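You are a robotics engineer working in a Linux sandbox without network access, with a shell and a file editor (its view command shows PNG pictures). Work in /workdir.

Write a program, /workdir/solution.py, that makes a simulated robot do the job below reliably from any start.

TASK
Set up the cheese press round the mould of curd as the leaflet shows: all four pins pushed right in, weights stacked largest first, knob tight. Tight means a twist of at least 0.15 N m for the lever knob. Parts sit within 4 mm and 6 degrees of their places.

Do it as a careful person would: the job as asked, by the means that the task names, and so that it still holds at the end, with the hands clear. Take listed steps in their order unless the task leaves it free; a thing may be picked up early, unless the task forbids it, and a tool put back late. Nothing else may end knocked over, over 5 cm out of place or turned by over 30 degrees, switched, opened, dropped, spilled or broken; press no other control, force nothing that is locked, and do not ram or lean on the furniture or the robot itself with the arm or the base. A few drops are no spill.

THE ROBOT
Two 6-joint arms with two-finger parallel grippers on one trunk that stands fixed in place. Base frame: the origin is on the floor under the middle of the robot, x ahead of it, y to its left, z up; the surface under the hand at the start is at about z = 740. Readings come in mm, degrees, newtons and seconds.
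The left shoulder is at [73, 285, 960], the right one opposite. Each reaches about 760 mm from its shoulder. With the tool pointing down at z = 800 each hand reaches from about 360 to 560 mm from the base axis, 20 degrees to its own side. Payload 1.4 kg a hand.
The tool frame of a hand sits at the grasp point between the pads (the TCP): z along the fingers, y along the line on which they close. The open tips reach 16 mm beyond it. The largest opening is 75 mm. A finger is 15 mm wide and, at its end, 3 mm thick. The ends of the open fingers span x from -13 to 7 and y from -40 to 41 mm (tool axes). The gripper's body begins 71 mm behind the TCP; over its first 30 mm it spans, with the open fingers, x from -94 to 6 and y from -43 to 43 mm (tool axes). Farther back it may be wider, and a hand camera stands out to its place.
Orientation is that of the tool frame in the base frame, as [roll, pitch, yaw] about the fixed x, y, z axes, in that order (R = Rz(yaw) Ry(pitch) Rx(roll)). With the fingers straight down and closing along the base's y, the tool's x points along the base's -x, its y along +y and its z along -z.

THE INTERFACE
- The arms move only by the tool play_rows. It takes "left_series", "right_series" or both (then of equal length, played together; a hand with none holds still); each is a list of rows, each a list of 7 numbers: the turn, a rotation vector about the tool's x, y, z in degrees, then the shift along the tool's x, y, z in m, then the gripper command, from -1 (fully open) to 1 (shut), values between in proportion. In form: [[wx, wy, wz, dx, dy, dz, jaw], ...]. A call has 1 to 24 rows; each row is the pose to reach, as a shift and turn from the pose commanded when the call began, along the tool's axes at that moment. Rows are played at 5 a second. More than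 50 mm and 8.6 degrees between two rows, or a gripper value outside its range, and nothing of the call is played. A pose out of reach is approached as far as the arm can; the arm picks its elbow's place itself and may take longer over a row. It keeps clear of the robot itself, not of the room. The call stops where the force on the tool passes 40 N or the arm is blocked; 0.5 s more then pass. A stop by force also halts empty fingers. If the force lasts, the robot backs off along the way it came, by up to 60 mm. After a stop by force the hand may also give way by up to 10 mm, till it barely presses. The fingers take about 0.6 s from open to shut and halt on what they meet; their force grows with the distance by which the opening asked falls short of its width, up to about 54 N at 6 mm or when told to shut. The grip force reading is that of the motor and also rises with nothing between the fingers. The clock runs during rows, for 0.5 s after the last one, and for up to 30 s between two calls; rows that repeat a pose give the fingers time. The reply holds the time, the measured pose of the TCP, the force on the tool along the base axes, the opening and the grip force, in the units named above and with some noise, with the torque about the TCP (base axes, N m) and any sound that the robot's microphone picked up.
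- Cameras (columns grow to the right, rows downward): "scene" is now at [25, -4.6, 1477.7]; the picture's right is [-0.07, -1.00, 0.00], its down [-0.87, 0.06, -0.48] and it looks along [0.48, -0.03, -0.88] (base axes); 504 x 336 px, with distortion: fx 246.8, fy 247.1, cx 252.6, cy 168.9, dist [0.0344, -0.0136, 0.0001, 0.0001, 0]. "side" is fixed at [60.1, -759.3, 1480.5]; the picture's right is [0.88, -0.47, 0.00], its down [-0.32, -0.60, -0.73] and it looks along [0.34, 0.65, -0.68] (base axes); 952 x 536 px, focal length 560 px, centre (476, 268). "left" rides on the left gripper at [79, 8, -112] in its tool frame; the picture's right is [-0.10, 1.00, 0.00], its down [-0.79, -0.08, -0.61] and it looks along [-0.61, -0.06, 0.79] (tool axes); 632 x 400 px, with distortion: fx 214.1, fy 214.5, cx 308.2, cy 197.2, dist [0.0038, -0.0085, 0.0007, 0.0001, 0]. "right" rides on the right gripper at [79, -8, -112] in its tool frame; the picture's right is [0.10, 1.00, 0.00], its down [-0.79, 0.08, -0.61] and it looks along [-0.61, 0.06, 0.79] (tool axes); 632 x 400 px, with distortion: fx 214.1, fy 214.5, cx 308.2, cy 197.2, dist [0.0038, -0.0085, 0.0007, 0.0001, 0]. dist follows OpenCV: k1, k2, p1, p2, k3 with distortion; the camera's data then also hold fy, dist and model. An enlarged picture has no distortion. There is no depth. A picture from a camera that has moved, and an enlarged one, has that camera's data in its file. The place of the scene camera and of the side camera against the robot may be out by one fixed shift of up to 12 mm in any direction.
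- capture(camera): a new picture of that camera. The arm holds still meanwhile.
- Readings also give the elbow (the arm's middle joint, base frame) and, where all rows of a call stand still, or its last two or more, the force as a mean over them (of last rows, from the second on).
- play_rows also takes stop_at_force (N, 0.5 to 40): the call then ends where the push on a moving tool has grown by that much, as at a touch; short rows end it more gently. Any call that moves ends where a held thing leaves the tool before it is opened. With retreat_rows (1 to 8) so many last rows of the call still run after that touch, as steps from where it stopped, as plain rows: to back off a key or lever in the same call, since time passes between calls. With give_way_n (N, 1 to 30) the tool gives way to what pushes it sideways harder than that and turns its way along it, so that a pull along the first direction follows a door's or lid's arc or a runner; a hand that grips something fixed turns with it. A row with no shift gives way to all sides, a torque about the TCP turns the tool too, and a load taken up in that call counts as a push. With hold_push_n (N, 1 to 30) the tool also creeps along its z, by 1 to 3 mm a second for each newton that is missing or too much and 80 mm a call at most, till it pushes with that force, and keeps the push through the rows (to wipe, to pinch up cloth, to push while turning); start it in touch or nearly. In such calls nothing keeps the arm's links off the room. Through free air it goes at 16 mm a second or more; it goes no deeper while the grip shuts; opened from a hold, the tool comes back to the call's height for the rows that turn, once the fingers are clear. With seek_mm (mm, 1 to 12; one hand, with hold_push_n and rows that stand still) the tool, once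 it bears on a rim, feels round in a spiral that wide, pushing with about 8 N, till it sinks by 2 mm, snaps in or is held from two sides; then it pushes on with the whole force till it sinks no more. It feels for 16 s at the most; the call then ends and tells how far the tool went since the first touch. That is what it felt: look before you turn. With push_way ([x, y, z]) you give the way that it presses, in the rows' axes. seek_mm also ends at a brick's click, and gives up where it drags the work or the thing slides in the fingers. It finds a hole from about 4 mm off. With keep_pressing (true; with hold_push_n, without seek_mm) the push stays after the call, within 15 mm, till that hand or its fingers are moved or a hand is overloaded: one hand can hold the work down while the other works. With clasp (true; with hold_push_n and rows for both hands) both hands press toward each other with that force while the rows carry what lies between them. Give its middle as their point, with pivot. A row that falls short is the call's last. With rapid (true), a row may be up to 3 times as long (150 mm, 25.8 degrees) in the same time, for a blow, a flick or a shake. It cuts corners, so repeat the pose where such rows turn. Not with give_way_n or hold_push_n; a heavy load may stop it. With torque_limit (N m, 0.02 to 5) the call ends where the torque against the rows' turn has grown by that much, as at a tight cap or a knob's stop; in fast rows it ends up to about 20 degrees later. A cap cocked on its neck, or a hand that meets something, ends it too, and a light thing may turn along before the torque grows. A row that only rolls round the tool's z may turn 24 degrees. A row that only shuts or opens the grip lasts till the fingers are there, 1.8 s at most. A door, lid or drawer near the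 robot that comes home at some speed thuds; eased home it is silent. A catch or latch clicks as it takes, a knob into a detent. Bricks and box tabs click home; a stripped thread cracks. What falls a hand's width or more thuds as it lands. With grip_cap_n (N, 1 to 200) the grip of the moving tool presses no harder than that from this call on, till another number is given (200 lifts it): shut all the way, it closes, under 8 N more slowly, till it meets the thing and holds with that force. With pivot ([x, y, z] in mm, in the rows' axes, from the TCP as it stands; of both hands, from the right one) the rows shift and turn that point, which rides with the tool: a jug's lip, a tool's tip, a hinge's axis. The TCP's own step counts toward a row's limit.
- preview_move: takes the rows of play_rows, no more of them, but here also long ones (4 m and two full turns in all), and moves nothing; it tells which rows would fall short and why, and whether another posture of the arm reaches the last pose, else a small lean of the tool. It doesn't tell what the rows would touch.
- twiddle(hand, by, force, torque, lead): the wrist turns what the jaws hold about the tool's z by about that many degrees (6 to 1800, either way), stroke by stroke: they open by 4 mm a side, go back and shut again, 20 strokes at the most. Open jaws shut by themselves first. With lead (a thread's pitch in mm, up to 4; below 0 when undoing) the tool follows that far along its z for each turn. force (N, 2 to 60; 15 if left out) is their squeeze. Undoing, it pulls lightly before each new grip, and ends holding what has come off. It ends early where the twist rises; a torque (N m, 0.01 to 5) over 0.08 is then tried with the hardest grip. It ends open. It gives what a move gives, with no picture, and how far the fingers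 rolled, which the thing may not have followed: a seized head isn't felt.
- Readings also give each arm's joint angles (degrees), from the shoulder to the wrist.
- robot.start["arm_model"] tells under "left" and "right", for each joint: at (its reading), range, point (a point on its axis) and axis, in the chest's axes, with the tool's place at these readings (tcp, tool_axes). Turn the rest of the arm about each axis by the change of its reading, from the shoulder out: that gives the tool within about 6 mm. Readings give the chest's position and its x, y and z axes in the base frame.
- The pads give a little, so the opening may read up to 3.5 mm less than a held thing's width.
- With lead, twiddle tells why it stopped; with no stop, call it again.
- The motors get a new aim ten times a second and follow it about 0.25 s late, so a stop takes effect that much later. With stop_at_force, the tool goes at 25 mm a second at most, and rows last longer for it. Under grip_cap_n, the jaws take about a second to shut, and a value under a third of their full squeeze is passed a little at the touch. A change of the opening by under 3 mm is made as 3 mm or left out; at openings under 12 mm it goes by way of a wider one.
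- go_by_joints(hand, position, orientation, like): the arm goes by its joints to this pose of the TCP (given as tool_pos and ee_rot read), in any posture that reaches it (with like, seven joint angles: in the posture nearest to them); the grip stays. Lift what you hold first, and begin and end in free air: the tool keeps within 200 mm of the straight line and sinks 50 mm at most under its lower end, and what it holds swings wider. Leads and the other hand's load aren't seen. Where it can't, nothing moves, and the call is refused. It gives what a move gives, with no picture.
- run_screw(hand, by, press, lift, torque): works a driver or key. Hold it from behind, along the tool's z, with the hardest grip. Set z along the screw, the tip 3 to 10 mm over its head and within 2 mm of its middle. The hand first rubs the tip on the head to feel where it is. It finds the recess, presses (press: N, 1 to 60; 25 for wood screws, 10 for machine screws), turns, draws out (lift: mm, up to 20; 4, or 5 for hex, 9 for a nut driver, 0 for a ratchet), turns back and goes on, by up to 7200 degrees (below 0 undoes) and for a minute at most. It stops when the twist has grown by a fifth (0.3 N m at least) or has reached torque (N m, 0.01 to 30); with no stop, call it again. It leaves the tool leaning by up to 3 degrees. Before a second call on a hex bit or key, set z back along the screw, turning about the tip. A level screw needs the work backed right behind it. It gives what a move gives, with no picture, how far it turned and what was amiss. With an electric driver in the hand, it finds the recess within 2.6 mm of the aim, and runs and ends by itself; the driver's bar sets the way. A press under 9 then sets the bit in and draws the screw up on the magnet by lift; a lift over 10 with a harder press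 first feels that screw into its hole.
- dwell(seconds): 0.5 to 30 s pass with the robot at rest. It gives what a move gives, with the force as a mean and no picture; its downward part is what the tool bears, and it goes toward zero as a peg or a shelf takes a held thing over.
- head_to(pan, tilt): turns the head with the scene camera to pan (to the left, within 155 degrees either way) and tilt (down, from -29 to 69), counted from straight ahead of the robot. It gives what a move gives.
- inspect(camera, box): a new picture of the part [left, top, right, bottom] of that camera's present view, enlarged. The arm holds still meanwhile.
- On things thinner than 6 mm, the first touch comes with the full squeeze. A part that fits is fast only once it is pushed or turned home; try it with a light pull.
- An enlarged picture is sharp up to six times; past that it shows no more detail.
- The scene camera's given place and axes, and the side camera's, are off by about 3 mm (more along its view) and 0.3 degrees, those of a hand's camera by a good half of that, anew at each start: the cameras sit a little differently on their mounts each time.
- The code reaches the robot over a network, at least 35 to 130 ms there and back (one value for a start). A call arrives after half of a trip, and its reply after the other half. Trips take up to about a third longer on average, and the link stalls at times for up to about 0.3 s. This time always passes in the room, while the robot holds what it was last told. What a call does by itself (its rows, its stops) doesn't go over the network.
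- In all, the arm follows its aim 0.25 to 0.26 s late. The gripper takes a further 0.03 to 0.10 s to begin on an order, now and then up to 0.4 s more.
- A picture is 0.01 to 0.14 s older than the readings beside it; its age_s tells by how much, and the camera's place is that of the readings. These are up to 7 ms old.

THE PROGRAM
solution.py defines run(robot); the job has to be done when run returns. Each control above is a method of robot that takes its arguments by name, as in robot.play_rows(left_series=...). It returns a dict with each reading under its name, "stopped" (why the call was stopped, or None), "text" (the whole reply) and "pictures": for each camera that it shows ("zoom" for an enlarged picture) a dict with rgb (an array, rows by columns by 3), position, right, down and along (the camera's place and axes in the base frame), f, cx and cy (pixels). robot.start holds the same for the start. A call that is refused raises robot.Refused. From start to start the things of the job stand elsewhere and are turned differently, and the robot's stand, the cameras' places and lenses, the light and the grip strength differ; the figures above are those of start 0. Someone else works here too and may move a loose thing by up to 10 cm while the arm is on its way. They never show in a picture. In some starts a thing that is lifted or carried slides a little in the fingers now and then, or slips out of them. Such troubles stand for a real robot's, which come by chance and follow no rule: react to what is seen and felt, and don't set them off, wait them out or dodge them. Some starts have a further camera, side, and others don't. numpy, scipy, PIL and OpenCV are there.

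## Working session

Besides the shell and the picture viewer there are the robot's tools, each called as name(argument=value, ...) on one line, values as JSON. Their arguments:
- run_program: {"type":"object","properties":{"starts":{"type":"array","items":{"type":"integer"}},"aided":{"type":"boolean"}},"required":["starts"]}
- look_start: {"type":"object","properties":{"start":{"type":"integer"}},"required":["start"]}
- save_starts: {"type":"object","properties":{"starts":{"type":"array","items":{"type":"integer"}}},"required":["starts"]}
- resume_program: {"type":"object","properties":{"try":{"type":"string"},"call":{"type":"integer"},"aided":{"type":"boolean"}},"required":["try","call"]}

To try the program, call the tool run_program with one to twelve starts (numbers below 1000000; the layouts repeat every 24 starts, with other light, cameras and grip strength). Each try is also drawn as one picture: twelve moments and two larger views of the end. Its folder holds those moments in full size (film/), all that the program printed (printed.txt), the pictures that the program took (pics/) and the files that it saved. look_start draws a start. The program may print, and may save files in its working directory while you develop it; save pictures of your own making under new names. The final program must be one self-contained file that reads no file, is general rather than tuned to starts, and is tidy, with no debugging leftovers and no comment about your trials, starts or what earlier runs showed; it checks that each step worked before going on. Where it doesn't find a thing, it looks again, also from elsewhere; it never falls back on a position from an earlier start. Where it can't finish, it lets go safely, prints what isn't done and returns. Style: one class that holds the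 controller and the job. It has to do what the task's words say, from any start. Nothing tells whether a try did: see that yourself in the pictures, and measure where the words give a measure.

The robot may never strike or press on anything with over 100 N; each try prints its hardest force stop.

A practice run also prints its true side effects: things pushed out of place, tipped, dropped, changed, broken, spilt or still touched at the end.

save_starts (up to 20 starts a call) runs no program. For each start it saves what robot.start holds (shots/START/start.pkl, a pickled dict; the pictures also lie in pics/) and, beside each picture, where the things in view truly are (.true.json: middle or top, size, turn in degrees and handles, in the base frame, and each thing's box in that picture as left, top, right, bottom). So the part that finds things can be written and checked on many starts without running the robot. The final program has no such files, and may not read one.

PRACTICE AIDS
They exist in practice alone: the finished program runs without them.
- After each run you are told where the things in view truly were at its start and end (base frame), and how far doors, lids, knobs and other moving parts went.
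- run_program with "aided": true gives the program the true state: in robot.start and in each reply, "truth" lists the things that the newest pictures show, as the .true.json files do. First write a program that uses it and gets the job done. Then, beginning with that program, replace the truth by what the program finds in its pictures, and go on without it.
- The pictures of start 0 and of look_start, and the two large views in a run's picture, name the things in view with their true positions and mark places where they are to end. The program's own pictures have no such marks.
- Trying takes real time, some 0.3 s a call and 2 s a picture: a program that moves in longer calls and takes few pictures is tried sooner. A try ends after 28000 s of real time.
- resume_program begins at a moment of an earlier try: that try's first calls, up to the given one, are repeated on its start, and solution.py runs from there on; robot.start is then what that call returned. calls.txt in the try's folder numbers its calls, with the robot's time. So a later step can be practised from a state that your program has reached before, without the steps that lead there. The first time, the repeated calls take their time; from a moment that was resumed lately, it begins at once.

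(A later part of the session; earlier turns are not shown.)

```bash
cd /workdir && cat t73.py dev.py && cat src/b_parts.py && python t73.py
```

```text
from lib import *
rows=[]
for d in sorted(glob.glob('runs/0[45][0689]_start*')):
    fs=sorted(glob.glob(d+'/L*.pkl'))
    if not fs or not os.path.exists(d+'/log.txt') or 'is set up' not in open(d+'/log.txt').read(): continue
    T={}
    for f in fs[::-1]:
        for t in pickle.load(open(f,'rb'))['truth'] or []: T.setdefault(NAMES[t['name']],t)
        if all(k in T for k in('frame','pan','mould','follower','plunger','bar')): break
    F=upright((*T['frame']['centre'][:2],740),T['frame']['yaw']); ax=carry(F,(AXIS,0,0))[:2]
    o=np.array([np.array(T[k]['centre'][:2])-ax for k in('pan','mould','follower','plunger','bar')])
    rows.append(o); print(d[5:],' '.join('%5.1f %5.1f |'%tuple(x) for x in o),'yaw',T['frame']['yaw'],'tilt',T['plunger']['tilt'])
rows=np.array(rows); print(rows.mean(0),rows.std(0),np.linalg.norm(rows,axis=2).max(0)); print(T['pan'])
import pickle,time,os,traceback,glob,sys
from PIL import Image
np.set_printoptions(precision=1,suppress=True,linewidth=200)
NAMES={'press frame':'frame','whey pan':'pan','cheese mould':'mould','follower disc':'follower','guide bar':'bar','plunger rod':'plunger','press lever':'lever','steel pin':'pin','black weight':'black','red weight':'red','green weight':'green','yellow weight':'yellow','lever knob':'knob'}
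T0=time.time(); LOG=open('log.txt','w',buffering=1)
import builtins
def log(*a): builtins.print('[%d %.0f]'%(Spy.n,time.time()-T0),*a,file=LOG)
class Spy:
    n=0; truth=None; t=0; last=None
    def __init__(s,r): s.r=r; s.start=r.start; s.Refused=r.Refused; Spy.t=r.start.get('time_s')
    def __getattr__(s,k):
        def f(**kw):
            r=getattr(s.r,k)(**kw); Spy.n+=1; Spy.t=r.get('time_s',Spy.t)
            if 'left_force' in r: Spy.last={k:v for k,v in r.items() if k!='pictures'}
            if r.get('pictures') and 'truth' in r: Spy.truth=r['truth']
            if r.get('stopped') or 'out of reach' in r.get('text',''): log('STOPPED',r.get('stopped'),[l for l in r['text'].split('\n') if not l.startswith(('left_','right_','chest','head','time'))])
            for l in r.get('text','').split('\n'):
                if 'sound' in l.lower() or 'heard' in l.lower(): log('SOUND',l[:200])
            return r
        return f
def overlay(view,things,screens,k=1.5):
    im=cv2.resize(np.clip(view.rgb,0,255).astype(np.uint8),None,fx=k,fy=k,interpolation=cv2.INTER_CUBIC)
    e=visible_edges(view,things,screens,gap=3)
    for p,c in zip(e.pixel,e.contrast):
        q=np.round((p+.5)*k-.5).astype(int); im[q[1]:q[1]+1,q[0]:q[0]+1]=(0,255,0) if c.any() else (255,0,255)
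    return cv2.resize(im,(948,600))
def wrap_method(name,after=None,before=None):
    global log
    old=getattr(CheesePress,name)
    def f(self,*a,**k):
        b=before and before(self,*a,**k)
        r=old(self,*a,**k)
        try: after and after(self,r,b,*a,**k)
        except Exception as e: log('DEVERR',name,repr(e))
        return r
    f.__name__=name; setattr(CheesePress,name,f)
def slim(t): return Record(kind=t.kind,name=getattr(t,'name',t.kind),pose=t.pose.copy(),mounted=getattr(t,'mounted',False))
def rel(t):
    f=[u for u in Spy.truth if u['name']=='press frame']
    return carry(inverse(upright((*f[0]['centre'][:2],740),f[0]['yaw'])),t['centre']) if f else t['centre']
def pre_look(self,arm,*a,**k):
    for t in self.things: t.seen=0; t.support=0
    return self.tool(arm),arm.held and arm.in_hand.copy(),[slim(t) for t in self.things if t.kind not in UNMODELLED]
ML=[]
wrap_method('match',lambda s,r,b,*a:ML.append('%d/%.2f'%(r[0],r[1]/max(r[0],1))))
def post_look(self,r,b,arm,focus=None,spots=(),seated=False,width=1.0):
    if len(ML)>1: log('PRINT RELOOK',ML)
    ML.clear()
    views,(hand,)=r; shown=[t for t in self.things if t.kind not in UNMODELLED]
    Image.fromarray(np.hstack([overlay(v,shown,[hand]) for v in views[-3:]] if len(views)<4 else [overlay(v,shown,[hand]) for v in (views[0],views[1],views[3])])).save('L%04d.jpg'%Spy.n,quality=88)
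    pickle.dump(dict(views=[Record(**{**vars(v),'rgb':v.rgb.astype(np.uint8),'slopes':{}}) for v in views],hand=hand.pose,opening=arm.opening,before=b,things=[slim(t) for t in shown],held=arm.held and arm.held.name,truth=Spy.truth,link=arm.link),open('L%04d.pkl'%Spy.n,'wb'))
    m='look %s hand %s %s'%(arm.name[0],hand.pose[:3,3]-b[0][:3,3],turn_of(hand.pose@inverse(b[0])))
    if arm.held: d=arm.in_hand@inverse(b[1]); m+=' held %s %s'%(carry(d,PAD)-PAD,turn_of(d))
    if focus: o=[t for t in b[2] if t.name==focus.name][0]; m+=' focus %s %s'%(focus.pose[:3,3]-o.pose[:3,3],turn_of(focus.pose@inverse(o.pose)))
    if seated and Spy.truth: m+=' TRUE %s est %s'%([(rel(t),t['tilt']) for t in Spy.truth if NAMES[t['name']]==focus.kind and t['centre'][2]>765][-1:],carry(inverse(self.parts['frame'].pose),carry(focus.pose,focus.form.centre)))
    log(m,' '.join('%s:%d/%.2f'%(getattr(t,'name',t.kind)[:4],t.seen,t.support) for t in shown if t.kind=='frame' or t is focus or t is arm.held))
wrap_method('look',post_look,pre_look)
wrap_method('grip',lambda s,r,b,part,plan:log('gripped',part.name,plan.arm.name,'opening',plan.arm.opening,'width',plan.width,'cost %.1f'%plan.cost,'tilt %.0f'%angle_between(s.tool(plan.arm)[:3,2],-Z),'q',plan.arm.motor.round()))
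QUIET=[1]
wrap_method('run_up',lambda s,r,b,arm,tool,way:QUIET[0] or log('  run_up',carry(tool,PAD)-carry(s.tool(arm),PAD),turn_of(tool@inverse(s.tool(arm))),'m %.2f'%arm.drag.mean[12]))
def st(s,arm,target): return 'short %.1f lat %s F %s'%(s.short_of(arm.held,target),((carry(arm.held.pose,target.leads)-carry(target.goal,target.leads))@target.across.T).ravel(),np.array(Spy.last[arm.name+'_force']))+' rot %s'%turn_of(arm.held.pose@inverse(target.goal))
wrap_method('feed',lambda s,r,b,arm,target,aside:log(' fed',st(s,arm,target)))
def tg(s,arm): return s.aim_at(arm.held,arm.held.pose)
def near(s,arm): return arm.held and arm.held.kind!='frame' and apart(tg(s,arm).goal,arm.held.pose)[0]<100
wrap_method('plunge',lambda s,r,b,arm,*a:near(s,arm) and log('   plunged depth',tg(s,arm).depth,st(s,arm,tg(s,arm))),lambda s,arm,*a:near(s,arm) and log('   gate',st(s,arm,tg(s,arm))))
wrap_method('travel',lambda s,r,b,arm,tool,*a:log('travel',arm.name,tool[:3,3].round(),'miss',tool[:3,3]-s.tool(arm)[:3,3],'m %.2f'%arm.drag.mean[12]))
wrap_method('leave_seated',lambda s,r,b,*a:log('SEATED',b.name,s.sits_right(b),'short %.1f'%s.short_of(b,s.aim_at(b,b.pose))),lambda s,arm,*a:arm.held)
wrap_method('find',lambda s,r,b,part,*a:log('FOUND',part.name,part.pose[:3,3],part.pose[:3,2],'TRUE',[(t['centre'],t['tilt']) for t in Spy.truth or [] if NAMES[t['name']]==part.kind]),lambda s,part,*a:log('FIND',part.name,part.pose is not None and part.pose[:3,3]))
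wrap_method('look_at_knob',lambda s,r,b,*a:log('knob gap %.1f'%r))
wrap_method('haul',lambda s,r,b,frame,plan:log('HAULED',frame.pose[:2,3],bearing(frame.pose[:,0]),'wanted',plan.places[-1][:2,3],bearing(plan.places[-1][:,0])))
wrap_method('rub',lambda s,r,b,arm,target,*a:log('   rubbed',st(s,arm,target)),lambda s,arm,target,*a:log('   stuck %.1f'%s.short_of(arm.held,target)))
def save(job,tag):
    d={k:v for k,v in vars(job).items() if k!='robot'}
    for v in [job.head]+[a.lens for a in job.arms]:
        if v: v.slopes={}
    pickle.dump((Spy.n,d),open('S%04d_%s.pkl'%(Spy.n,tag),'wb')); log('==== state',tag,'t',Spy.t)
def begin(robot,state=None):
    robot=Spy(robot)
    if not state: return CheesePress(robot)
    job=CheesePress.__new__(CheesePress); Spy.n,d=pickle.load(open(state,'rb')); vars(job).update(d); job.robot=robot
    for t in [*job.parts.values(),*job.fixtures]: t.form=SHAPES.get(t.kind,t.form); vars(t).setdefault('mishaps',0); [vars(t).setdefault(k,False) for k in('lost','askew')]; vars(t).setdefault('refuted',[])
    vars(job).setdefault('rack',[])
    for a in job.arms:
        if hasattr(a,'lens_shift'): a.lens.pose=pose(a.lens_shift)@a.lens.pose; del a.lens_shift
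    job.table=getattr(job.table,'lines',job.table)
    return job
def world(job): log('WORLD',' '.join('%s(%.0f,%.0f,%.0f)'%(t.kind,*carry(t.pose,t.form.centre)[:2],bearing(t.pose[:,0])) for t in job.things))
def print(*a):
    tb=sys.exc_info()[2]; log('PRINT',*a,tb and '@'+'/'.join(f.name for f in traceback.extract_tb(tb) if f.name!='f') or '')
log('wall',time.strftime('%H:%M:%S'),'cpus',os.cpu_count(),os.getcwd())
class Halt(Exception): pass
def go(robot,state=None,stop=None):
    job=begin(robot,state); P=CheesePress.persist
    def persist(self,step,*parts):
        tag=parts[0].name if parts else step.__name__
        if step==self.tighten: tag='tighten'
        elif (state and step==self.survey) or (parts and parts[0].mounted): return True
        if tag in('frame','pan'): world(self)
        if parts: save(self,tag)
        if tag==stop: raise Halt
        return P(self,step,*parts)
    CheesePress.persist=persist
    try: job.work()
    except Halt: pass
    except Exception: log(traceback.format_exc())
    import resource; log('RSS',resource.getrusage(0).ru_maxrss//1024,'cpu %.0f'%time.process_time(),'t',Spy.t)
    return job
_views=CheesePress.table_views
def table_views(self):
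    v=_views(self)
    if self.table is not None: pickle.dump(dict(views=[Record(**{**vars(x),'rgb':x.rgb.astype(np.uint8),'slopes':{}}) for x in v],things=[slim(t) for t in self.things if t.kind!='stranger'],table=self.table,truth=Spy.truth),open('T%04d.pkl'%Spy.n,'wb'))
    return v
CheesePress.table_views=table_views
JL=open('joints.pkl','wb')
_play=CheesePress.play
def play(self,arm,commands,**k):
    m0=arm.motor.copy(); r=_play(self,arm,commands,**k)
    pickle.dump(dict(n=Spy.n,arm=arm.name,m0=m0,cmds=np.array(commands),m1=angles_for(arm.read,self.read_pose(r,arm)),drag=arm.drag.mean.copy(),F=r[arm.name+'_force'],M=r[arm.name+'_moment'],t=r['time_s'],q=r[arm.name+'_joint angles'],op=r[arm.name+'_opening']),JL); JL.flush()
    return r
CheesePress.play=play
_note=CheesePress.note
def note(self,reply,mover=None,path=()):
    if mover: pickle.dump(dict(want=path[-1].copy()),JL)
    return _note(self,reply,mover,path)
CheesePress.note=note
_search=search
def search(views,kind,known,table,dropped=False):
    r=_search(views,kind,known,table,dropped)
    if dropped:
        pickle.dump(dict(views=[Record(**{k:v for k,v in {**vars(x),'rgb':x.rgb.astype(np.uint8),'slopes':{}}.items() if k!='shares'}) for x in views],kind=kind,known=[Record(kind=t.kind,pose=t.pose,form=t.form if t.kind in('hand','stranger') else None) for t in known],floors=[Record(lines=table)],truth=Spy.truth),open('W%04d.pkl'%Spy.n,'wb'))
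        log('  searched',kind,len(views),[(int(100*x.score),*carry(x.pose,x.form.centre).astype(int).tolist(),int(angle_between(x.pose[:3,2],Z))) for x in r[:3]])
    return r
wrap_method('search_seat',lambda s,r,b,part:log('  seat',[int(100*x.score) for x in r]))
wrap_method('push_home',lambda s,r,b,*a:log('  pushed'))

wrap_method('steady',lambda s,r,b,arm:log('  steady %.2f %.2f'%apart(b[0],s.tool(arm)),'n',Spy.n-b[1],'elbow %.0f'%arm.motor[2]),lambda s,arm:(s.tool(arm),Spy.n))


# ---------------------------------------------------------------------------------------------- parts
# Each part has its origin in the middle of its underside. The frame's x runs toward the long end of its base,
# and its front, where the pins go in, faces its -y. A pin has its origin in its middle, and x toward its tip.

BASE_TOP, SHOULDER, POST_TOP = 30.0, 134.0, 220.0
POSTS, AXIS = (-115.0, 55.0), -30.0
HOLES = ((POSTS[0], 158.0), (POSTS[1], 158.0), (POSTS[0], 188.5), (POSTS[1], 206.8))
PIVOT, SPINDLE, LEVER_HEIGHT = -93.8, 141.2, 20.0
THREAD_START, THREAD_END = 75.0, 68.0  # the knob's underside above the lever's
WEIGHTS = dict(black=28.0, red=25.0, green=22.0, yellow=19.0)
MASS = dict(frame=1.1, pan=0.12, mould=0.25, follower=0.05, bar=0.11, pin=0.04, plunger=0.02, lever=0.15, knob=0.03,
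            black=0.22, red=0.17, green=0.13, yellow=0.1)
MASS_CENTRE = dict(frame=(-6, 0, 33), lever=(-12, 0, 12), pin=(-14, 0, 0))
FINGER = np.array([(-62, -84, 27), (-38, -38, 20), (-8, -16, 7.5), (16, -4, 2.5)])  # z, least x and thickness


def frame_shape():
    pieces, cuts, rims = [block(320, 150, (0, BASE_TOP), "wood", 3.0)], [], []
    for x, floor in zip(POSTS, (178, 167.5)):
        span = (x - 12, x + 12)
        pieces += [block(span, 44, (BASE_TOP, SHOULDER), "wood", 1.2), block(span, 30, (SHOULDER, floor), "wood", 0.3)]
        pieces += [block(span, (9 * side, 15 * side), (floor, POST_TOP), "wood", 0.3) for side in (-1, 1)]
    pieces += [rod(4, (BASE_TOP, 36.4), "brown", (AXIS + i, j, 0), rounded=(0, 1.9))
               for i, j in itertools.product((-44.7, 44.7), repeat=2)]
    for x, z in HOLES:
        cuts.append(rod(4.7, (-30, 30), at=(x, 0, z), axis=Y))
        rims += [rod(4.7, (-half, half), at=(x, 0, z), axis=Y) for half in (9, 15)]
    return shape(pieces, cuts, rims, spacing=2.0)


def cup_shape(radius, height, floor, colour, floor_colour):
    inner = radius - 3.2
    return shape([rod(inner, (1, floor + 1), floor_colour), rod(radius, (0, height), colour)],
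                 [rod(inner, (floor, 99))], [rod(inner, (-9, height))])


def bar_shape():
    holes = [[rod(10.6, z)] + [block((x - 12.6, x + 12.6), 31.2, z) for x in (-85, 85)] for z in ((-9, 30), (0, 18))]
    return shape([block(220, 50, (0, 18), "brown", 0.3)], *holes)


def lever_shape():
    beam, end = (0, LEVER_HEIGHT), (SPINDLE, 0, 0)
    return shape([block((-157.5, -106.8), 30, (0, 36), "brown", 1.5), block((-106.8, SPINDLE), 16, beam, "brown", 1.0),
                  block((-81.2, -73.2), 26, beam, "brown", 1.0), rod(16, beam, "brown", end),
                  rod(5, (LEVER_HEIGHT, 68), "steel", end), rod(4, (68, 82), "steel", end, rounded=(0, 0.7))],
                 *[[rod(4.6, (-half, half), at=(PIVOT, 0, 10), axis=Y)] for half in (20, 8)])


def knob_shape():
    lobes = [rod(5.05, (17, 29), at=turn(Z * angle) @ X * 11.65, rounded=(1, 1)) for angle in range(0, 360, 60)]
    return shape([rod(8.7, (0, 17)), rod(13.8, (17, 29), rounded=(1, 1)), *lobes], spacing=1.0)


def pin_shape():
    """The tip's edge is counted several times over, as it tells more than the long sides."""
    form = shape([rod(8, (-35, -21.5), "steel", axis=X, rounded=(0.9, 0.9)),
                  rod(4, (-21.5, 35), "shiny", axis=X, rounded=(0, 1.9))], spacing=1.0)
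    form.edges = np.repeat(form.edges, np.where(form.edges[:, 0] > 30, 5, 1), axis=0)
    return form


SHAPES = dict(
    frame=frame_shape(), bar=bar_shape(), lever=lever_shape(), pin=pin_shape(), knob=knob_shape(),
    pan=cup_shape(58, 20, 4, "steel", "steel"), mould=cup_shape(42, 70, 40, "white", "wood"),
    follower=shape([rod(38, (0, 10), "wood", rounded=(1.4, 1.4)), rod(17, (10, 42), "wood")],
                   [rod(10.6, (32, 99))], [rod(10.6, (-9, 42))]),
    plunger=shape([rod(10, (0, 74), "wood", rounded=(1.7, 1.7))]),
    rack=shape([block((-20, 34), 165, (0, 4), "wood")]),
    leaflet=shape([hull([(x + back, y, z) for y in (-210, 210) for x, z in ((0, 0), (140, 263)) for back in span], colour)
                   for span, colour in (((0, 4), "white"), ((4, 8), "wood"))], spacing=6.0),
    unseen=shape([block((360, 900), 1600, (TABLE, 965))], spacing=500),
    robot=shape([block((-95, 173), 856, (780, 853)), rod(45, (840, 1500), at=(-45, 0, 0)),
                 *[rod(50, (840, 1010), at=(60, y, 0)) for y in (-300, 300)]], spacing=500),
    **{name: shape([rod(radius, (0, 12), name)], [rod(5.6, (-9, 20))], [rod(5.6, (0, 12))], spacing=1.0)
       for name, radius in WEIGHTS.items()})


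RACK_PLACES = [pose((-1, y, 9)) for y in (-62.3, -20.8, 20.8, 62.3)]
SHAPES["full rack"] = shape([block((-20, 34), 165, (0, 4), "wood")] + [
    rod(radius, span, "steel", place[:3, 3], X) for place in RACK_PLACES for radius, span in ((8, (-35, -21.5)), (4, (-21.5, 35)))])


def hand_shape(opening, spacing=50.0):
    """The fingers and the gripper's body in tool axes."""
    pieces = [block((-94, 6), 86, (-101, -71)), block((-94, 6), opening + 54, (-74, -62))]
    for side in (-1, 1):
        rings = [[(x, side * (opening / 2 + y), z) for x in (low, 6) for y in (0, thick)] for z, low, thick in FINGER]
        pieces += [hull(near + far) for near, far in zip(rings, rings[1:])]
    return shape(pieces, spacing=spacing)
046_start132   0.1   0.2 |   1.1   1.2 |   1.1   1.2 |   1.1   1.2 |   0.1   0.2 | yaw -84.0 tilt 0
046_start133   1.5  -0.7 |   1.5   0.3 |   2.5   0.3 |   1.5   0.3 |   0.5  -0.7 | yaw -121.0 tilt 0
046_start134  -0.2   1.2 |   1.8   2.2 |   2.8   2.2 |   2.8   1.2 |   1.8   1.2 | yaw -112.0 tilt 0
046_start135   1.5  -1.1 |   2.5  -0.1 |   2.5  -0.1 |   1.5  -0.1 |   0.5  -0.1 | yaw -152.0 tilt 0
046_start136   2.0   0.0 |   3.0   1.0 |   3.0   1.0 |   2.0   1.0 |   1.0   1.0 | yaw -120.0 tilt 0
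046_start137   1.1   0.6 |   1.1   1.6 |   2.1   2.6 |   2.1   1.6 |   1.1   0.6 | yaw -122.0 tilt 0
046_start138   0.5  -1.2 |   1.5   0.8 |   2.5  -0.2 |   1.5   0.8 |   0.5  -0.2 | yaw -119.0 tilt 0
046_start139   1.5   0.8 |   2.5   1.8 |   2.5   1.8 |   2.5   0.8 |   1.5   0.8 | yaw -119.0 tilt 0
046_start141   0.3   0.2 |   1.3   0.2 |   2.3   1.2 |   1.3   1.2 |   1.3   0.2 | yaw -74.0 tilt 0
046_start142   1.5   1.3 |   1.5   2.3 |   2.5   1.3 |   1.5   1.3 |   0.5   0.3 | yaw -121.0 tilt 0
046_start143   0.1   0.6 |  -0.9   1.6 |   0.1   0.6 |   0.1  -0.4 |  -0.9  -0.4 | yaw -122.0 tilt 0
048_start144   1.3  -0.2 |   2.3   1.8 |   2.3   2.8 |   1.3   1.8 |   0.3   0.8 | yaw -70.0 tilt 0
048_start145  -0.0   2.2 |  -0.0   3.2 |   1.0   2.2 |   1.0   1.2 |  -0.0   1.2 | yaw -159.0 tilt 0
048_start146   0.8   0.2 |   1.8   1.2 |   2.8   0.2 |   1.8   0.2 |   0.8  -0.8 | yaw -112.0 tilt 0
048_start147   0.5   2.8 |   1.5   2.8 |   2.5   1.8 |   1.5   0.8 |   0.5   0.8 | yaw -119.0 tilt 0
048_start149   0.7   0.8 |   1.7   1.8 |   2.7   0.8 |   1.7   0.8 |   0.7   0.8 | yaw -110.0 tilt 0
048_start150   1.3  -0.6 |   3.3  -0.6 |   3.3  -0.6 |   2.3  -0.6 |   1.3  -0.6 | yaw -153.0 tilt 0
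048_start151   2.0   0.0 |   1.0   1.0 |   2.0   1.0 |   2.0   0.0 |   1.0   0.0 | yaw -120.0 tilt 0
048_start152   2.2   0.5 |   2.2   1.5 |   1.2   2.5 |   1.2   1.5 |   0.2   0.5 | yaw -80.0 tilt 0
048_start153   1.7  -0.2 |   1.7   0.8 |   1.7   1.8 |   0.7   0.8 |  -0.3   0.8 | yaw -110.0 tilt 0
048_start154   1.5   0.8 |   1.5   0.8 |   1.5   1.8 |   0.5   1.8 |   0.5   0.8 | yaw -61.0 tilt 0
048_start164  -1.0   1.0 |   0.0   1.0 |   1.0   1.0 |   1.0   0.0 |   0.0   0.0 | yaw -120.0 tilt 0
049_start155   2.2  -1.0 |   2.2  -0.0 |   2.2   1.0 |   1.2   1.0 |   0.2  -0.0 | yaw -111.0 tilt 0
049_start156  -0.2   1.0 |   0.8   2.0 |   1.8   2.0 |   0.8   1.0 |   0.8   0.0 | yaw -75.0 tilt 0
049_start157   2.0   1.0 |   2.0   2.0 |   3.0   1.0 |   2.0   0.0 |   1.0   0.0 | yaw -120.0 tilt 0
049_start158   2.5  -1.2 |   3.5  -1.2 |   3.5  -0.2 |   1.5  -0.2 |   0.5  -0.2 | yaw -119.0 tilt 0
049_start160   1.5  -0.2 |   2.5   1.8 |   2.5   0.8 |   2.5  -0.2 |   0.5  -0.2 | yaw -119.0 tilt 0
049_start161   1.0   1.0 |   2.0   2.0 |   2.0   1.0 |   1.0   1.0 |   0.0   0.0 | yaw -120.0 tilt 0
049_start162   2.0  -2.0 |   2.0   0.0 |   2.0   1.0 |   1.0   0.0 |   0.0   0.0 | yaw -120.0 tilt 0
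049_start163   1.2  -0.4 |   1.2   0.6 |   2.2   1.6 |   1.2   0.6 |   0.2   0.6 | yaw -109.0 tilt 0
049_start165   1.5  -0.2 |   1.5   0.8 |   3.5   0.8 |   2.5  -0.2 |   1.5  -0.2 | yaw -119.0 tilt 0
049_start166   2.0   1.0 |   3.0   1.0 |   3.0   2.0 |   2.0   1.0 |   1.0   0.0 | yaw -120.0 tilt 0
049_start167   0.1   1.6 |   1.1   2.6 |   2.1   1.6 |   1.1   0.6 |   0.1   0.6 | yaw -122.0 tilt 0
050_start168   0.5   1.0 |   0.5   2.0 |   2.5   2.0 |   1.5   1.0 |   0.5   0.0 | yaw -89.0 tilt 0
050_start169   1.0   0.2 |   2.0   0.2 |   3.0   0.2 |   1.0  -0.8 |   1.0  -0.8 | yaw -159.0 tilt 0
050_start170   1.5   0.3 |   2.5   1.3 |   3.5   1.3 |   2.5   0.3 |   1.5   0.3 | yaw -121.0 tilt 0
050_start171   1.5  -0.2 |   3.5   0.8 |   2.5   0.8 |   2.5  -0.2 |   0.5  -0.2 | yaw -119.0 tilt 0
050_start172   0.7   0.8 |   1.7   0.8 |   1.7   0.8 |   1.7   0.8 |  -0.3  -0.2 | yaw -110.0 tilt 0
050_start173   1.7  -0.2 |   1.7   0.8 |   1.7   0.8 |   1.7  -0.2 |   0.7  -0.2 | yaw -110.0 tilt 0
050_start174   0.5   1.9 |   1.5   1.9 |   2.5   0.9 |   2.5  -0.1 |   1.5  -0.1 | yaw -152.0 tilt 0
050_start175   0.0   0.0 |   1.0   1.0 |   2.0   1.0 |   1.0   0.0 |   0.0   0.0 | yaw -120.0 tilt 0
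050_start176   2.7   0.4 |   2.7   0.4 |   2.7   2.4 |   1.7   2.4 |   0.7   1.4 | yaw -81.0 tilt 0
050_start177   2.2  -0.4 |   2.2   0.6 |   2.2   1.6 |   1.2   1.6 |   0.2   0.6 | yaw -109.0 tilt 0
050_start178   0.8   0.6 |  -0.2   2.6 |  -0.2   1.6 |  -0.2   1.6 |  -1.2   0.6 | yaw -71.0 tilt 0
050_start183   1.3   0.4 |   3.3   0.4 |   3.3  -0.6 |   2.3  -0.6 |   0.3   0.4 | yaw -153.0 tilt 0
[[1.13 0.32]
 [1.73 1.16]
 [2.25 1.16]
 [1.53 0.61]
 [0.53 0.21]] [[0.83 0.92]
 [0.95 0.91]
 [0.8  0.82]
 [0.66 0.75]
 [0.61 0.53]] [2.81 3.67 3.77 3.01 2.12]
{'name': 'whey pan', 'centre': [515.0, -82.0, 780.0], 'size': [116.0, 116.0, 20.0], 'yaw': -101.0, 'tilt': 0, 'foot_top_z': [770.0, 790.0]}
```

```bash
cd /workdir && cat src/e_plan.py
```

```text
# ------------------------------------------------------------------------------------------- planning

PAD = np.array([1.0, 0.0, 12.0])  # the point of the tool that is put on the line where the pads meet a part
HOVER, KNOB_OPENING = 55.0, 54.0
ROUND = ("pan", "mould", "follower", "plunger", "knob", *WEIGHTS)
FOOTPRINT = np.array([(x, y, 8, 1) for x in np.linspace(-160, 160, 17) for y in np.linspace(-75, 75, 9)])  # the frame's
PIN_ALONG_Y = turn(Z * 90)
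# For a part that has toppled: the angles about its x at which it can lie, the height and width at which to pinch it,
# and the lean from which it drops back on its underside.
TUMBLES = {kind: Record(angles=angles, height=height, width=width, lean=lean) for kind, angles, height, width, lean in [
    ("mould", [90], 60, 3, 30), ("follower", [123], 30, 34, 45), ("bar", [90], 9, 18, 45), ("plunger", [90], 55, 20, 0),
    ("lever", [90, -90], 10, 20, 30), ("knob", [80, 180], 21, 32, 0),
    *[(name, [90], 6, 2 * radius, 45) for name, radius in WEIGHTS.items()]]}


def hand_spheres(arm, opening):
    """Spheres (centre and radius) that cover a hand, its wrist and its camera, with more room the farther back."""
    rows = [(x, y, -86, 18) for x in (-77, -55, -33, -11) for y in (-26, 0, 26)]
    rows += [(-44, 0, -125, 33), (-44, 0, -166, 38), (87, 8 * arm.side, -122, 20)]
    rows += [(x, x * arm.side / 11, -120, 8) for x in (0, 20, 40, 60)]
    for z in (14.7, 11.5, 8, 4, 0, -5, -11, -18, -27, -38, -50, -62):
        low, radius = np.interp(z, FINGER[:, 0], FINGER[:, 1]), np.interp(z, FINGER[:, 0], FINGER[:, 2]) / 2
        rows += [(x, side * (opening / 2 + radius), z, radius)
                 for x in np.linspace(low + radius, 6 - radius, 4) for side in (-1, 1)]
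    rows = np.array(rows, float)
    rows[:, 3] += 0.04 * (16 - rows[:, 2])
    return rows


def part_spheres(form, place):
    """Points that outline a part at a pose, as spheres without size."""
    points = np.vstack(form.edges[:, :3])
    _, first = np.unique(np.round(points / max(form.radius / 8, 6)), axis=0, return_index=True)
    return np.c_[carry(place, points[first]), np.zeros(len(first))]


def gaps_between(things, centres, radii, reach=30.0):
    """The least gap between each set of spheres and the things, up to reach."""
    points, radii = centres.reshape(-1, 3).T.copy(), np.broadcast_to(radii, centres.shape[:-1]).ravel()
    gaps, low, high = np.full(len(radii), reach), points.min(1), points.max(1)
    for thing in things:
        form, middle, back = thing.form, carry(thing.pose, thing.form.centre), inverse(thing.pose)
        if np.linalg.norm(middle - np.clip(middle, low, high)) < form.radius + radii.max() + reach:
            local = back[:3, :3] @ points + back[:3, 3:]
            outside = np.maximum(form.low[:, None] - local, local - form.high[:, None]).max(0)
            near = np.flatnonzero(outside - radii < gaps)
            if len(near):
                gaps[near] = np.minimum(gaps[near], distance(form, local[:, near].T) - radii[near])
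    return gaps.reshape(centres.shape[:-1]).min(-1)


def room_for(arm, angles, spheres, things):
    """The least gap that an arm keeps from the things, the table and its own upper arm, at each set of angles."""
    tools, joints, axes = chain(arm, angles)
    centres = tools[:, :3, :3] @ spheres[:, :3].T + tools[:, :3, 3:]
    upper, offsets = joints[:, 2] - joints[:, 1], centres - joints[:, 1, :, None]
    along = np.clip(upper[:, None] @ offsets / arm.links[1] ** 2, 0, 1)
    own = (np.linalg.norm(offsets - along * upper[..., None], axis=1) - spheres[:, 3] - 50).min(1)
    forearm = [joints[:, 2] + share * (joints[:, 3] - joints[:, 2]) for share in (0.4, 0.7, 1.0)]
    centres = np.concatenate([centres, np.stack([*forearm, joints[:, 4] + 55 * axes[:, 4]], 2)], 2).swapaxes(1, 2)
    radii = np.r_[spheres[:, 3], 50, 50, 50, 46]
    return np.min([own, (centres[..., 2] - TABLE - radii).min(1), gaps_between(things, centres, radii)], 0)


def strain(arm, angles):
    """A cost for postures near joint limits, a straight elbow or a folded wrist; endless beyond them."""
    spare, angles = leeway(arm, angles), np.nan_to_num(angles)
    return np.where(spare < 5, np.inf, 8 / np.maximum(spare - 3, 1) + (np.maximum(55 - angles[..., 2], 0) / 22) ** 2
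                    + (angles[..., 4] / 55) ** 4)


def rate(arm, tools, ways, lengths, openings, things):
    """The cost of each tool pose for a hand that backs straight away from it, against its way, by the lengths."""
    spheres = np.unique(np.vstack([hand_spheres(arm, opening) for opening in np.atleast_1d(openings)]), axis=0)
    tools = np.repeat(tools[:, None], len(lengths), 1)
    tools[..., :3, 3] -= np.reshape(ways, (-1, 1, 3)) * np.array(lengths, float)[:, None]
    angles = angles_for(arm, tools)
    cost = strain(arm, angles).max(1)
    for k in range(len(lengths)):
        fine = np.flatnonzero(cost < np.inf)
        if len(fine):
            _, first, same = np.unique(angles[fine, k].round(1), axis=0, return_index=True, return_inverse=True)
            room = room_for(arm, angles[fine[first], k], spheres, things)[same.ravel()]
            cost[fine] += np.where(room < 1, np.inf, (2.0 if k else 1.0) / np.maximum(room, 1))
    return cost


def hold_at(low, heading, tilt):
    """The tool pose that puts the pads over a point, with the fingertips just down to its height."""
    lift = 4 * np.cos(np.radians(tilt)) + 5 * abs(np.sin(np.radians(tilt)))
    return aim(np.add(low, lift * Z), heading, tilt) @ pose(-PAD)


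def toppled(part):
    return part.kind in TUMBLES and part.pose[2, 2] < 0.8


def upturned(part):
    return part.pose[2, 2] < -0.9


def grasps_of(part):
    """The ways to take a part as it lies: tool poses in its axes, with the widths, the opening and their costs.

    The costs are shaken up after each mishap with the part, so that other ways get their turn.
    """
    kind, around, tilts = part.kind, range(0, 360, 15), range(-20, 51, 5)
    if toppled(part):
        height, width = TUMBLES[kind].height, TUMBLES[kind].width
        across, tilts, opening = part.pose[:3, 0 if kind in ROUND else 2], range(-55, 56, 5), min(width + 24, 75)
        spots = [(carry(part.pose, (side, 0, height)) - 5 * Z, bearing(across) + k, width, 0)
                 for side in ((-40.5, 40.5) if kind == "mould" else (0,)) for k in (-90, 90)]
        if kind == "knob":  # on its head it can be taken from all round, and on its side also by its ends
            height, around = (height, range(0, 360, 60)) if upturned(part) else (14.5, (0, 180))
            spots += [(carry(part.pose, height * Z) - 5 * Z, bearing(across) + k, 30, 0.5) for k in around]
    elif kind in ("pan", "mould"):
        radius, height = (56.5, 11 + 2 * (part.mishaps % 2)) if kind == "pan" else (40.5, 50)
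        spots = [(turn(Z * heading) @ Y * radius * side + Z * height, heading, 3, 0)
                 for heading in around for side in (-1, 1)]
        opening = 30
    elif kind in ("bar", "lever"):
        width, tilts = 50 if kind == "bar" else 16, range(-45, 51, 5)
        spots = [((x, 0, height), heading, width, abs(x) / 25 + height / 8)
                 for x in (-30, -15, 0, 15, 30) for heading in (0, 180) for height in (4, 8)]
        opening = width + 22
    elif kind == "frame":
        spots = [((x, 0, height), heading, 42 if heading % 180 == 0 else 24, (x < 0) * 3 + (heading % 180 == 0))
                 for x in POSTS for height in (85, 115) for heading in (90, 270, 0, 180)]
        spots += [((x, 0, 190), heading, 30, (x < 0) * 3 + 1.5) for x in POSTS for heading in (0, 180)]
        opening, tilts = 70, range(0, 81, 10)
    elif kind == "pin":
        low = carry(part.pose, (-31.5, 0, 0)) - 6.2 * Z
        spots, opening = [(low, bearing(part.pose[:, 0]) + k, 16, 0) for k in (0, 180)], 32
    else:
        width, height = dict(follower=(34, 24), plunger=(20, 55), knob=(30.5, 15)).get(kind) or (2 * WEIGHTS[kind], 2.5)
        around = range(0, 360, 60) if kind == "knob" else around
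        spots, opening = [((0, 0, height), heading, width, 0) for heading in around], min(width + 22, 75)
    rows = [(hold_at(low, heading, tilt), width, cost + (0 if kind == "frame" else ((tilt - 20) / 35) ** 2))
            for low, heading, width, cost in spots for tilt in tilts]
    tools, widths, costs = map(np.array, zip(*rows))
    costs += np.random.default_rng(part.mishaps).uniform(0, 0.6 * max(part.mishaps - 1, 0), len(costs))
    return Record(tools=inverse(part.pose) @ tools if kind == "pin" or toppled(part) else tools, widths=widths,
                  costs=costs, opening=opening)


def seat(goals, way=-Z, depth=0.0):
    """A place for a part: the poses that will do, the way in, and how far before its end the part meets a rim."""
    return Record(goals=np.array(goals), way=np.array(way, float), depth=depth)


def alike(kind, place):
    """The poses of a part that look the same as this one."""
    period = 15 if kind in ROUND else 180 if kind == "bar" else 360
    return [place @ upright((0, 0, 0), yaw) for yaw in range(0, 360, period)]


def leg_costs(arm, grasps, target, things, openings, wanted=True):
    """For each grasp, the least cost of coming to a seat with it and leaving, and the goal that gives it."""
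    costs = np.full((len(target.goals), len(grasps.tools)), np.inf)
    wanted = np.broadcast_to(wanted, costs.shape)
    if wanted.any():
        lengths = (0, target.depth / 2 + 10, target.depth + 25)
        costs[wanted] = rate(arm, (target.goals[:, None] @ grasps.tools)[wanted], target.way, lengths, openings, things)
    return costs.min(0), costs.argmin(0)


def pick_costs(arm, part, grasps, things, way=-Z):
    return grasps.costs + leg_costs(arm, grasps, seat([part.pose], way, HOVER - 25), [*things, part], grasps.opening)[0]


def in_seat(part, target):
    """Whether a part is in a seat or on its rim."""
    offset = target.goals[0][:3, 3] - part.pose[:3, 3]
    short = offset @ target.way
    return -6 < short < target.depth + 14 and np.linalg.norm(offset - short * target.way) < 15


def best_carry(arms, part, target, things):
    """The cheapest arm and grasp that take a part from where it lies to a seat, or None."""
    grasps, seated, best = grasps_of(part), in_seat(part, target) and not toppled(part), None
    ways = (part.pose @ grasps.tools)[:, :3, 2]
    ways = ways if toppled(part) else np.broadcast_to(target.way if seated else -Z, ways.shape)
    for arm in arms:
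        picks = pick_costs(arm, part, grasps, things, ways)
        places, goals = leg_costs(arm, grasps, target, things, grasps.widths[0] + np.array([0, 12]), picks < np.inf)
        k = (picks + places).argmin()
        if picks[k] + places[k] < (best.cost if best else np.inf):
            best = Record(arm=arm, cost=picks[k] + places[k], grasp=grasps.tools[k], way=ways[k], width=grasps.widths[k],
                          opening=grasps.opening, goal=target.goals[goals[k]], seated=seated)
    return best


def copy_at(thing, place):
    return Record(**{**vars(thing), "pose": place})


def surroundings(part, point):
    """Points that span what a close look at a point of a part should show."""
    return carry(part.pose, point) + 0.75 * min(part.form.radius, 40) * np.vstack([np.eye(3), -np.eye(3)])


def free_spots(part, things, on_table, room):
    """Poses in which a part can lie on the table with room about it."""
    yaws = [0] if part.kind in ROUND else range(-90, 90 if part.kind == "bar" else 270, 30)
    spots = np.array([upright((x, y, TABLE), yaw) for x in range(240, 620, 30) for y in range(-690, 700, 30)
                      for yaw in yaws]) @ lying(part.kind)
    points = np.einsum("nij,mj->nmi", spots[:, :3, :3], part_spheres(part.form, pose())[:, :3]) + spots[:, None, :3, 3]
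    fine = on_table(points).all(1)
    return spots[fine][gaps_between(things, points[fine], 0.0, 40.0) > room]


def best_relay(arms, part, target, things, spots, later=None):
    """The cheapest carry to a spot from which the part can go on to its seat, among the things as they are later."""
    if not len(spots):
        return None
    laid, later = copy_at(part, resting(part.kind, (0, 0), 0)), later or things
    first, second = grasps_of(part), grasps_of(laid)
    there, onward = np.full((2, len(spots)), np.inf)
    for arm in arms:
        seats = leg_costs(arm, second, target, later, second.widths[0] + np.array([0, 12]))[0] if target else 0
        swung = [upright(spot[:3, 3], bearing(part.pose[:, 0]) + bearing(spot[:3, 3] - arm.base)
                         - bearing(part.pose[:3, 3] - arm.base)) for spot in spots] if part.kind in ROUND else spots
        for total, places, grasps, costs in ((there, swung, first, pick_costs(arm, part, first, things)),
                                             (onward, spots, second, second.costs + seats)):
            for k in np.flatnonzero(costs < costs.min() + 2.5):
                np.minimum(total, costs[k] + strain(arm, angles_for(arm, places @ grasps.tools[k])), out=total)
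    guess = there + onward + np.linalg.norm(spots[:, :3, 3] - part.pose[:3, 3], axis=1) / 500
    best = None
    for _ in range(25):
        k = guess.argmin()
        if guess[k] >= (best.cost - 1.0 if best else np.inf):
            break
        plan = best_carry(arms, part, seat(alike(part.kind, spots[k])), things)
        rest = plan and best_carry(arms, copy_at(part, spots[k]), target or seat([spots[k]]), later)
        if rest and plan.cost + rest.cost < (best.cost if best else np.inf):
            best, plan.cost = plan, plan.cost + rest.cost
        guess += 0.6 * (np.linalg.norm(spots[:, :3, 3] - spots[k, :3, 3], axis=1) < 50)
        guess[k] = np.inf
    return best


def best_spot(arm, things, spots):
    """The pose in which an arm can best lay down what it holds, or None."""
    nearest = np.argsort(np.linalg.norm(spots[:, :3, 3] - arm.held.pose[:3, 3], axis=1))[:400]
    goals = np.array([goal for spot in spots[nearest] for goal in alike(arm.held.kind, spot)[::3]]).reshape(-1, 4, 4)
    costs = rate(arm, goals @ inverse(arm.in_hand), -Z, (0, HOVER), arm.width + 12, things)
    return goals[(costs + np.linspace(0, 1, len(costs))).argmin()] if (costs < np.inf).any() else None


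def best_righting(arms, part, things, spots, direct=False):
    """The carry that sets a toppled part upright or nearly so, or else lays it where the next carry can."""
    places = [place for spot in spots for place in alike(part.kind, spot)[::2]]
    places = np.random.default_rng(part.mishaps).permutation(np.reshape(places, (-1, 4, 4)))[:600]
    tools = places[:, None] @ grasps_of(copy_at(part, pose())).tools[::3]
    places = places[np.min([strain(arm, angles_for(arm, tools)).min(1) for arm in arms], 0) < 0.6][:300]
    if not len(places):
        return None
    tumble, sign = TUMBLES[part.kind], 1 if part.kind in ROUND else np.sign(part.pose[2, 1])
    for lean in range(0, tumble.lean + 1, 15):
        plan = best_carry(arms, part, seat(places @ pose(Z * lean / 6) @ lying(part.kind, sign * lean)), things)
        if plan:
            return plan
    lean = max(tumble.angles[0], angle_between(part.pose[:3, 2], Z) - 75)
    for goal in () if direct else places[:60] @ lying(part.kind, sign * lean):
        plan = best_carry(arms, part, seat(alike(part.kind, goal)[::2]), things)
        if plan and plan.cost < 8 and (upturned(part) or best_righting(arms, copy_at(part, goal), things, spots, True)):
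            return plan
    return None


def frame_ways(start, stand):
    """Lists of poses that take the frame to its stand: it is shifted first if it has to be turned round."""
    yaw = bearing(start[:, 0])
    change, shift = wrap(bearing(stand[:, 0]) - yaw), stand[:3, 3] - start[:3, 3]
    shares = np.linspace(0, 1, int(np.linalg.norm(shift) / 20) + 2)
    if abs(change) < 45:
        return [np.array([upright(start[:3, 3] + share * shift, yaw + share * change) for share in shares])]
    return [np.array([upright(start[:3, 3] + share * shift, yaw) for share in shares]
                     + [upright(stand[:3, 3], yaw + angle) for angle in np.linspace(0, total, int(abs(total) / 8) + 2)[1:]])
            for total in (change, change - 360 * np.sign(change)) if abs(total) < 215]


def frame_gaps(places, thing):
    """How near the frame's base comes to a thing at each of its places."""
    return gaps_between([thing], FOOTPRINT @ places[:, :3].swapaxes(1, 2), 0.0, 40.0)


def best_stand(arms, frame, things, movable):
    """Where the frame should stand for the hands to reach all of it, at little cost in clearing the way."""
    stands = np.array([frame.pose] + [upright((x, y, TABLE), yaw) for x in range(385, 510, 15)
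                                      for y in range(-150, 340, 15) for yaw in range(-120, -59, 10)])
    needs = [[aim((AXIS, 0, 255), heading, tilt) for heading in (0, 180) for tilt in (28, 35, 42)]] * 3
    needs += [[aim((x, -95, z + 5), 90, tilt) for tilt in (32, 42)] for x, z in HOLES]
    needs += [[aim((120, 0, 305), heading, tilt) for heading in range(0, 181, 30) for tilt in (25, 35)]] * 2
    farther = pose(12 * X) @ stands[:, None]
    cost = sum(np.min([strain(arm, angles_for(arm, farther @ tools)).min(1) for arm in arms], 0) for tools in needs)
    cost += np.r_[0, 2 + np.linalg.norm(stands[1:, :3, 3] - frame.pose[:3, 3], axis=1) / 200]
    cost += np.abs(wrap(np.degrees(np.arctan2(stands[:, 1, 0], stands[:, 0, 0])) + 90)) / 40
    best = Record(cost=np.inf)
    for k in np.argsort(cost):
        if cost[k] >= best.cost:
            break
        way, total, blocking = np.vstack(frame_ways(frame.pose, stands[k])), cost[k], []
        for thing in sorted(things, key=lambda thing: apart(thing.pose, stands[k])[0]):
            gaps = frame_gaps(way, thing)
            if gaps.min() < min(18, gaps[0] - 1) or gaps[-1] < min(28, gaps[0] - 1):
                total += 1 + thing.form.radius / 200 if thing.kind in movable else np.inf
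                blocking.append(thing)
            if total >= best.cost:
                break
        else:
            best = Record(cost=total, pose=stands[k], way=way, blocking=blocking)
    return best if best.cost < np.inf else None


def screened(arms, part, things, screen):
    """Whether a further thing would make a part much harder to pick up."""
    grasps = grasps_of(part)
    free, behind = [min(pick_costs(arm, part, grasps, around).min() for arm in arms) for around in (things, [*things, screen])]
    return behind > free + 1.5


def best_haul(arms, frame, stand, things):
    """The arm and grasp that take the frame farthest toward its stand, with the poses that it goes through."""
    grasps, best = grasps_of(frame), None
    picks = frame.pose @ grasps.tools
    for arm, way in itertools.product(arms, frame_ways(frame.pose, stand)):
        costs = grasps.costs + rate(arm, picks, picks[:, :3, 2], (0, 20, HOVER + 20), grasps.opening, [*things, frame])
        for k in np.flatnonzero(costs < np.inf):
            tools = way @ grasps.tools[k]
            along = rate(arm, tools, tools[:, :3, 2], (0, HOVER), grasps.opening, things)
            angles = angles_for(arm, tools)
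            leads = torques(arm, angles, 9.81 * MASS["frame"] * Z, carry(inverse(grasps.tools[k]), MASS_CENTRE["frame"]))
            along += (np.abs(leads / STIFFNESS).max(1) / 10.5) ** 8
            along[leeway(arm, angles - [0, 4, 3, 11, 0, 0]) < 2] = np.inf
            along = np.maximum.accumulate(along)
            left = len(way) - 1 - np.arange(len(way))
            total = costs[k] + along + 4 * (left > 0) + 0.5 * left
            total[:min(3, len(way) - 1)] = np.inf
            if total.min() < (best.cost if best else np.inf):
                best = Record(arm=arm, cost=total.min(), grasp=grasps.tools[k], way=picks[k, :3, 2], width=grasps.widths[k],
                              opening=grasps.opening, places=way[:total.argmin() + 1], seated=False)
    return best


def best_stroke(arms, knob, things):
    """The arm and the tool poses, in the knob's place, of the longest stroke that turns it clockwise."""
    best = Record(gain=0)
    for arm, tilt in itertools.product(arms, range(20, 41, 5)):
        tools = np.array([hold_at(Z * 15, heading, tilt) for heading in range(180, -180, -8)])
        costs = rate(arm, pose(knob.pose[:3, 3]) @ tools, -Z, (0, -7, 30), KNOB_OPENING, things)
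        for first, count in itertools.product(range(len(tools)), range(6, 20)):
            gain = count - 1.5 * costs[first:first + count].max() if first + count <= len(tools) else 0
            if gain > best.gain:
                best = Record(gain=gain, arm=arm, tools=tools[first:first + count])
    return best if best.gain else None


def seat_of(name, parts):
    """Where the leaflet puts a part."""
    frame, lever = parts["frame"].pose, parts["lever"].pose
    if name.startswith("pin"):
        x, z = HOLES[int(name[3:])]
        face = -25 if z < 170 else -15
        return seat([frame @ pose((x, face + 21.5, z), PIN_ALONG_Y)], frame[:3, 1], 71.5 + face)
    if name in WEIGHTS or name == "knob":
        height = THREAD_START if name == "knob" else LEVER_HEIGHT + 12 * list(WEIGHTS).index(name)
        return seat(alike(name, lever @ pose((SPINDLE, 0, height))), -lever[:3, 2], 82 - height)
    parent, offset, depth = dict(
        pan=("frame", (AXIS, 0, BASE_TOP), 6.4), mould=("pan", (0, 0, 4), 5), follower=("mould", (0, 0, 40), 30),
        bar=("frame", (AXIS, 0, SHOULDER), POST_TOP - SHOULDER), plunger=("frame", (AXIS, 0, 106), 46),
        lever=("frame", (POSTS[0] - PIVOT, 0, 179.5), POST_TOP - 179.5))[name]
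    return seat(alike(name, parts[parent].pose @ pose(offset)), -Z, depth)


def lying(kind, tumble=0):
    """The pose of a part on level ground at the origin, tumbled by an angle about its x."""
    rotation = turn(Y * 4.3 if kind == "pin" else X * tumble)
    return pose(-Z * (SHAPES[kind].edges[:, :3] @ rotation[2]).min(), rotation)


def resting(kind, position, yaw):
    """The pose in which a part is laid on the table."""
    return upright((*position[:2], TABLE), yaw) @ lying(kind)


def line(arm, start, end, step=12.0):
    """Joint angles that take the tool straight from one pose to another."""
    length, angle = apart(start, end)
    count = int(max(length / step, angle * 3 / step)) + 1
    return angles_for(arm, np.array([between(start, end, k / count) for k in range(1, count + 1)]))


def marks(arm, angles):
    """Three points that ride with the tool and tell how far it moves."""
    return tool_at(arm, angles)[..., :3, :] @ np.array([(0, 0, 0, 1), (0, 0, -250, 1), (200, 0, 0, 1)]).T


def spread_out(arm, corners, step):
    """Joint angles along straight lines through corners, with the tool moving by about step from one to the next."""
    dense = np.vstack([np.linspace(a, b, 30, endpoint=False) for a, b in zip(corners, corners[1:])] + [corners[-1]])
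    gone = np.r_[0, np.cumsum(np.linalg.norm(np.diff(marks(arm, dense), axis=0), axis=1).max(1) + 1e-6)]
    stops = np.linspace(0, gone[-1], int(gone[-1] / step) + 2)
    return np.array([np.interp(stops, gone, column) for column in dense.T]).T


def route(arm, start, goal, spheres, things, level, seed):
    """Corners of a free way between two postures, or None; level is a direction of the tool to keep upward."""
    ends = np.array([start, goal])
    tight = room_for(arm, ends, spheres, things)

    def crowding(angles):
        away = np.linalg.norm(marks(arm, angles)[:, None] - marks(arm, ends), axis=2).max(2)
        room, wanted = room_for(arm, angles, spheres, things), (tight - 1.5 + 0.15 * away).min(1)
        tipped = level is not None and tool_at(arm, angles)[:, 2, :3] @ level < np.cos(np.radians(15))
        return np.where((room < np.minimum(wanted, 10)) | tipped, np.inf, np.maximum(np.minimum(wanted, 24) - room, 0))

    def crowding_along(a, b):
        return crowding(spread_out(arm, [a, b], 22)).max()

    if crowding_along(start, goal) < 2:
        return ends
    rng, count = np.random.default_rng(seed), 400
    tools = tool_at(arm, start + np.clip(rng.uniform(-0.4, 1.4, (count, 1)), 0, 1) * (goal - start))
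    rise = rng.uniform(0, 1, (count, 1)) ** 1.5 * np.maximum(1150 - tools[:, 2:3, 3], 80)
    inward = (arm.base - tools[:, :3, 3]) * (1, 1, 0) * rng.uniform(-0.1, 0.45, (count, 1)) * np.minimum(rise / 80, 1)
    back = tools[:, :3, 2] * np.maximum(rng.uniform(-200, 130, (count, 1)), 0)
    tools[:, :3, 3] += rise * (Z + rng.normal(size=(count, 3)) * (0.2, 0.2, 0)) + inward - back
    nodes = angles_for(arm, tools) + rng.normal(size=(count, 6)) * rise / 50 * (level is None)
    aside = [turn(Z * (heading + 20 * seed)) @ (1, 0, 0.2 * seed) for heading in range(0, 360, 60) if seed]
    near = [shifted(end, length * way) for end in tool_at(arm, ends) for way in (Z, -end[:3, 2], *aside)
            for length in (50, 110, 180)]
    nodes = np.vstack([angles_for(arm, near), nodes])
    nodes = nodes[leeway(arm, nodes) > 3]
    nodes = np.vstack([ends, nodes[crowding(nodes) < 1 + 4 * seed][:90 + 20 * seed]]) if len(nodes) else ends
    lengths = np.linalg.norm((nodes[:, None] - nodes) * (2, 2, 2, 1, 1, 0.5), axis=2)
    costs, tried, best, least = 5 + lengths + lengths ** 2 / 30, set(), None, np.inf
    while len(tried) < 500 + 300 * seed:
        (_, bound, *_), before = dijkstra(costs, indices=0, return_predecessors=True)
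        if bound * (1.1 + len(tried) / 100) >= least:
            break
        way = [1]
        while way[0] > 0:
            way.insert(0, before[way[0]])
        for i, j in {(min(pair), max(pair)) for pair in zip(way, way[1:])} - tried:
            costs[i, j] = costs[j, i] = costs[i, j] + 15 * crowding_along(nodes[i], nodes[j])
            tried.add((i, j))
        if costs[way[:-1], way[1:]].sum() < least:
            best, least = way, costs[way[:-1], way[1:]].sum()
    if best is None:
        return None
    for corner in best[1:-1]:
        k = best.index(corner)
        if crowding_along(nodes[best[k - 1]], nodes[best[k + 1]]) < 2:
            best.remove(corner)
    return nodes[best]
```

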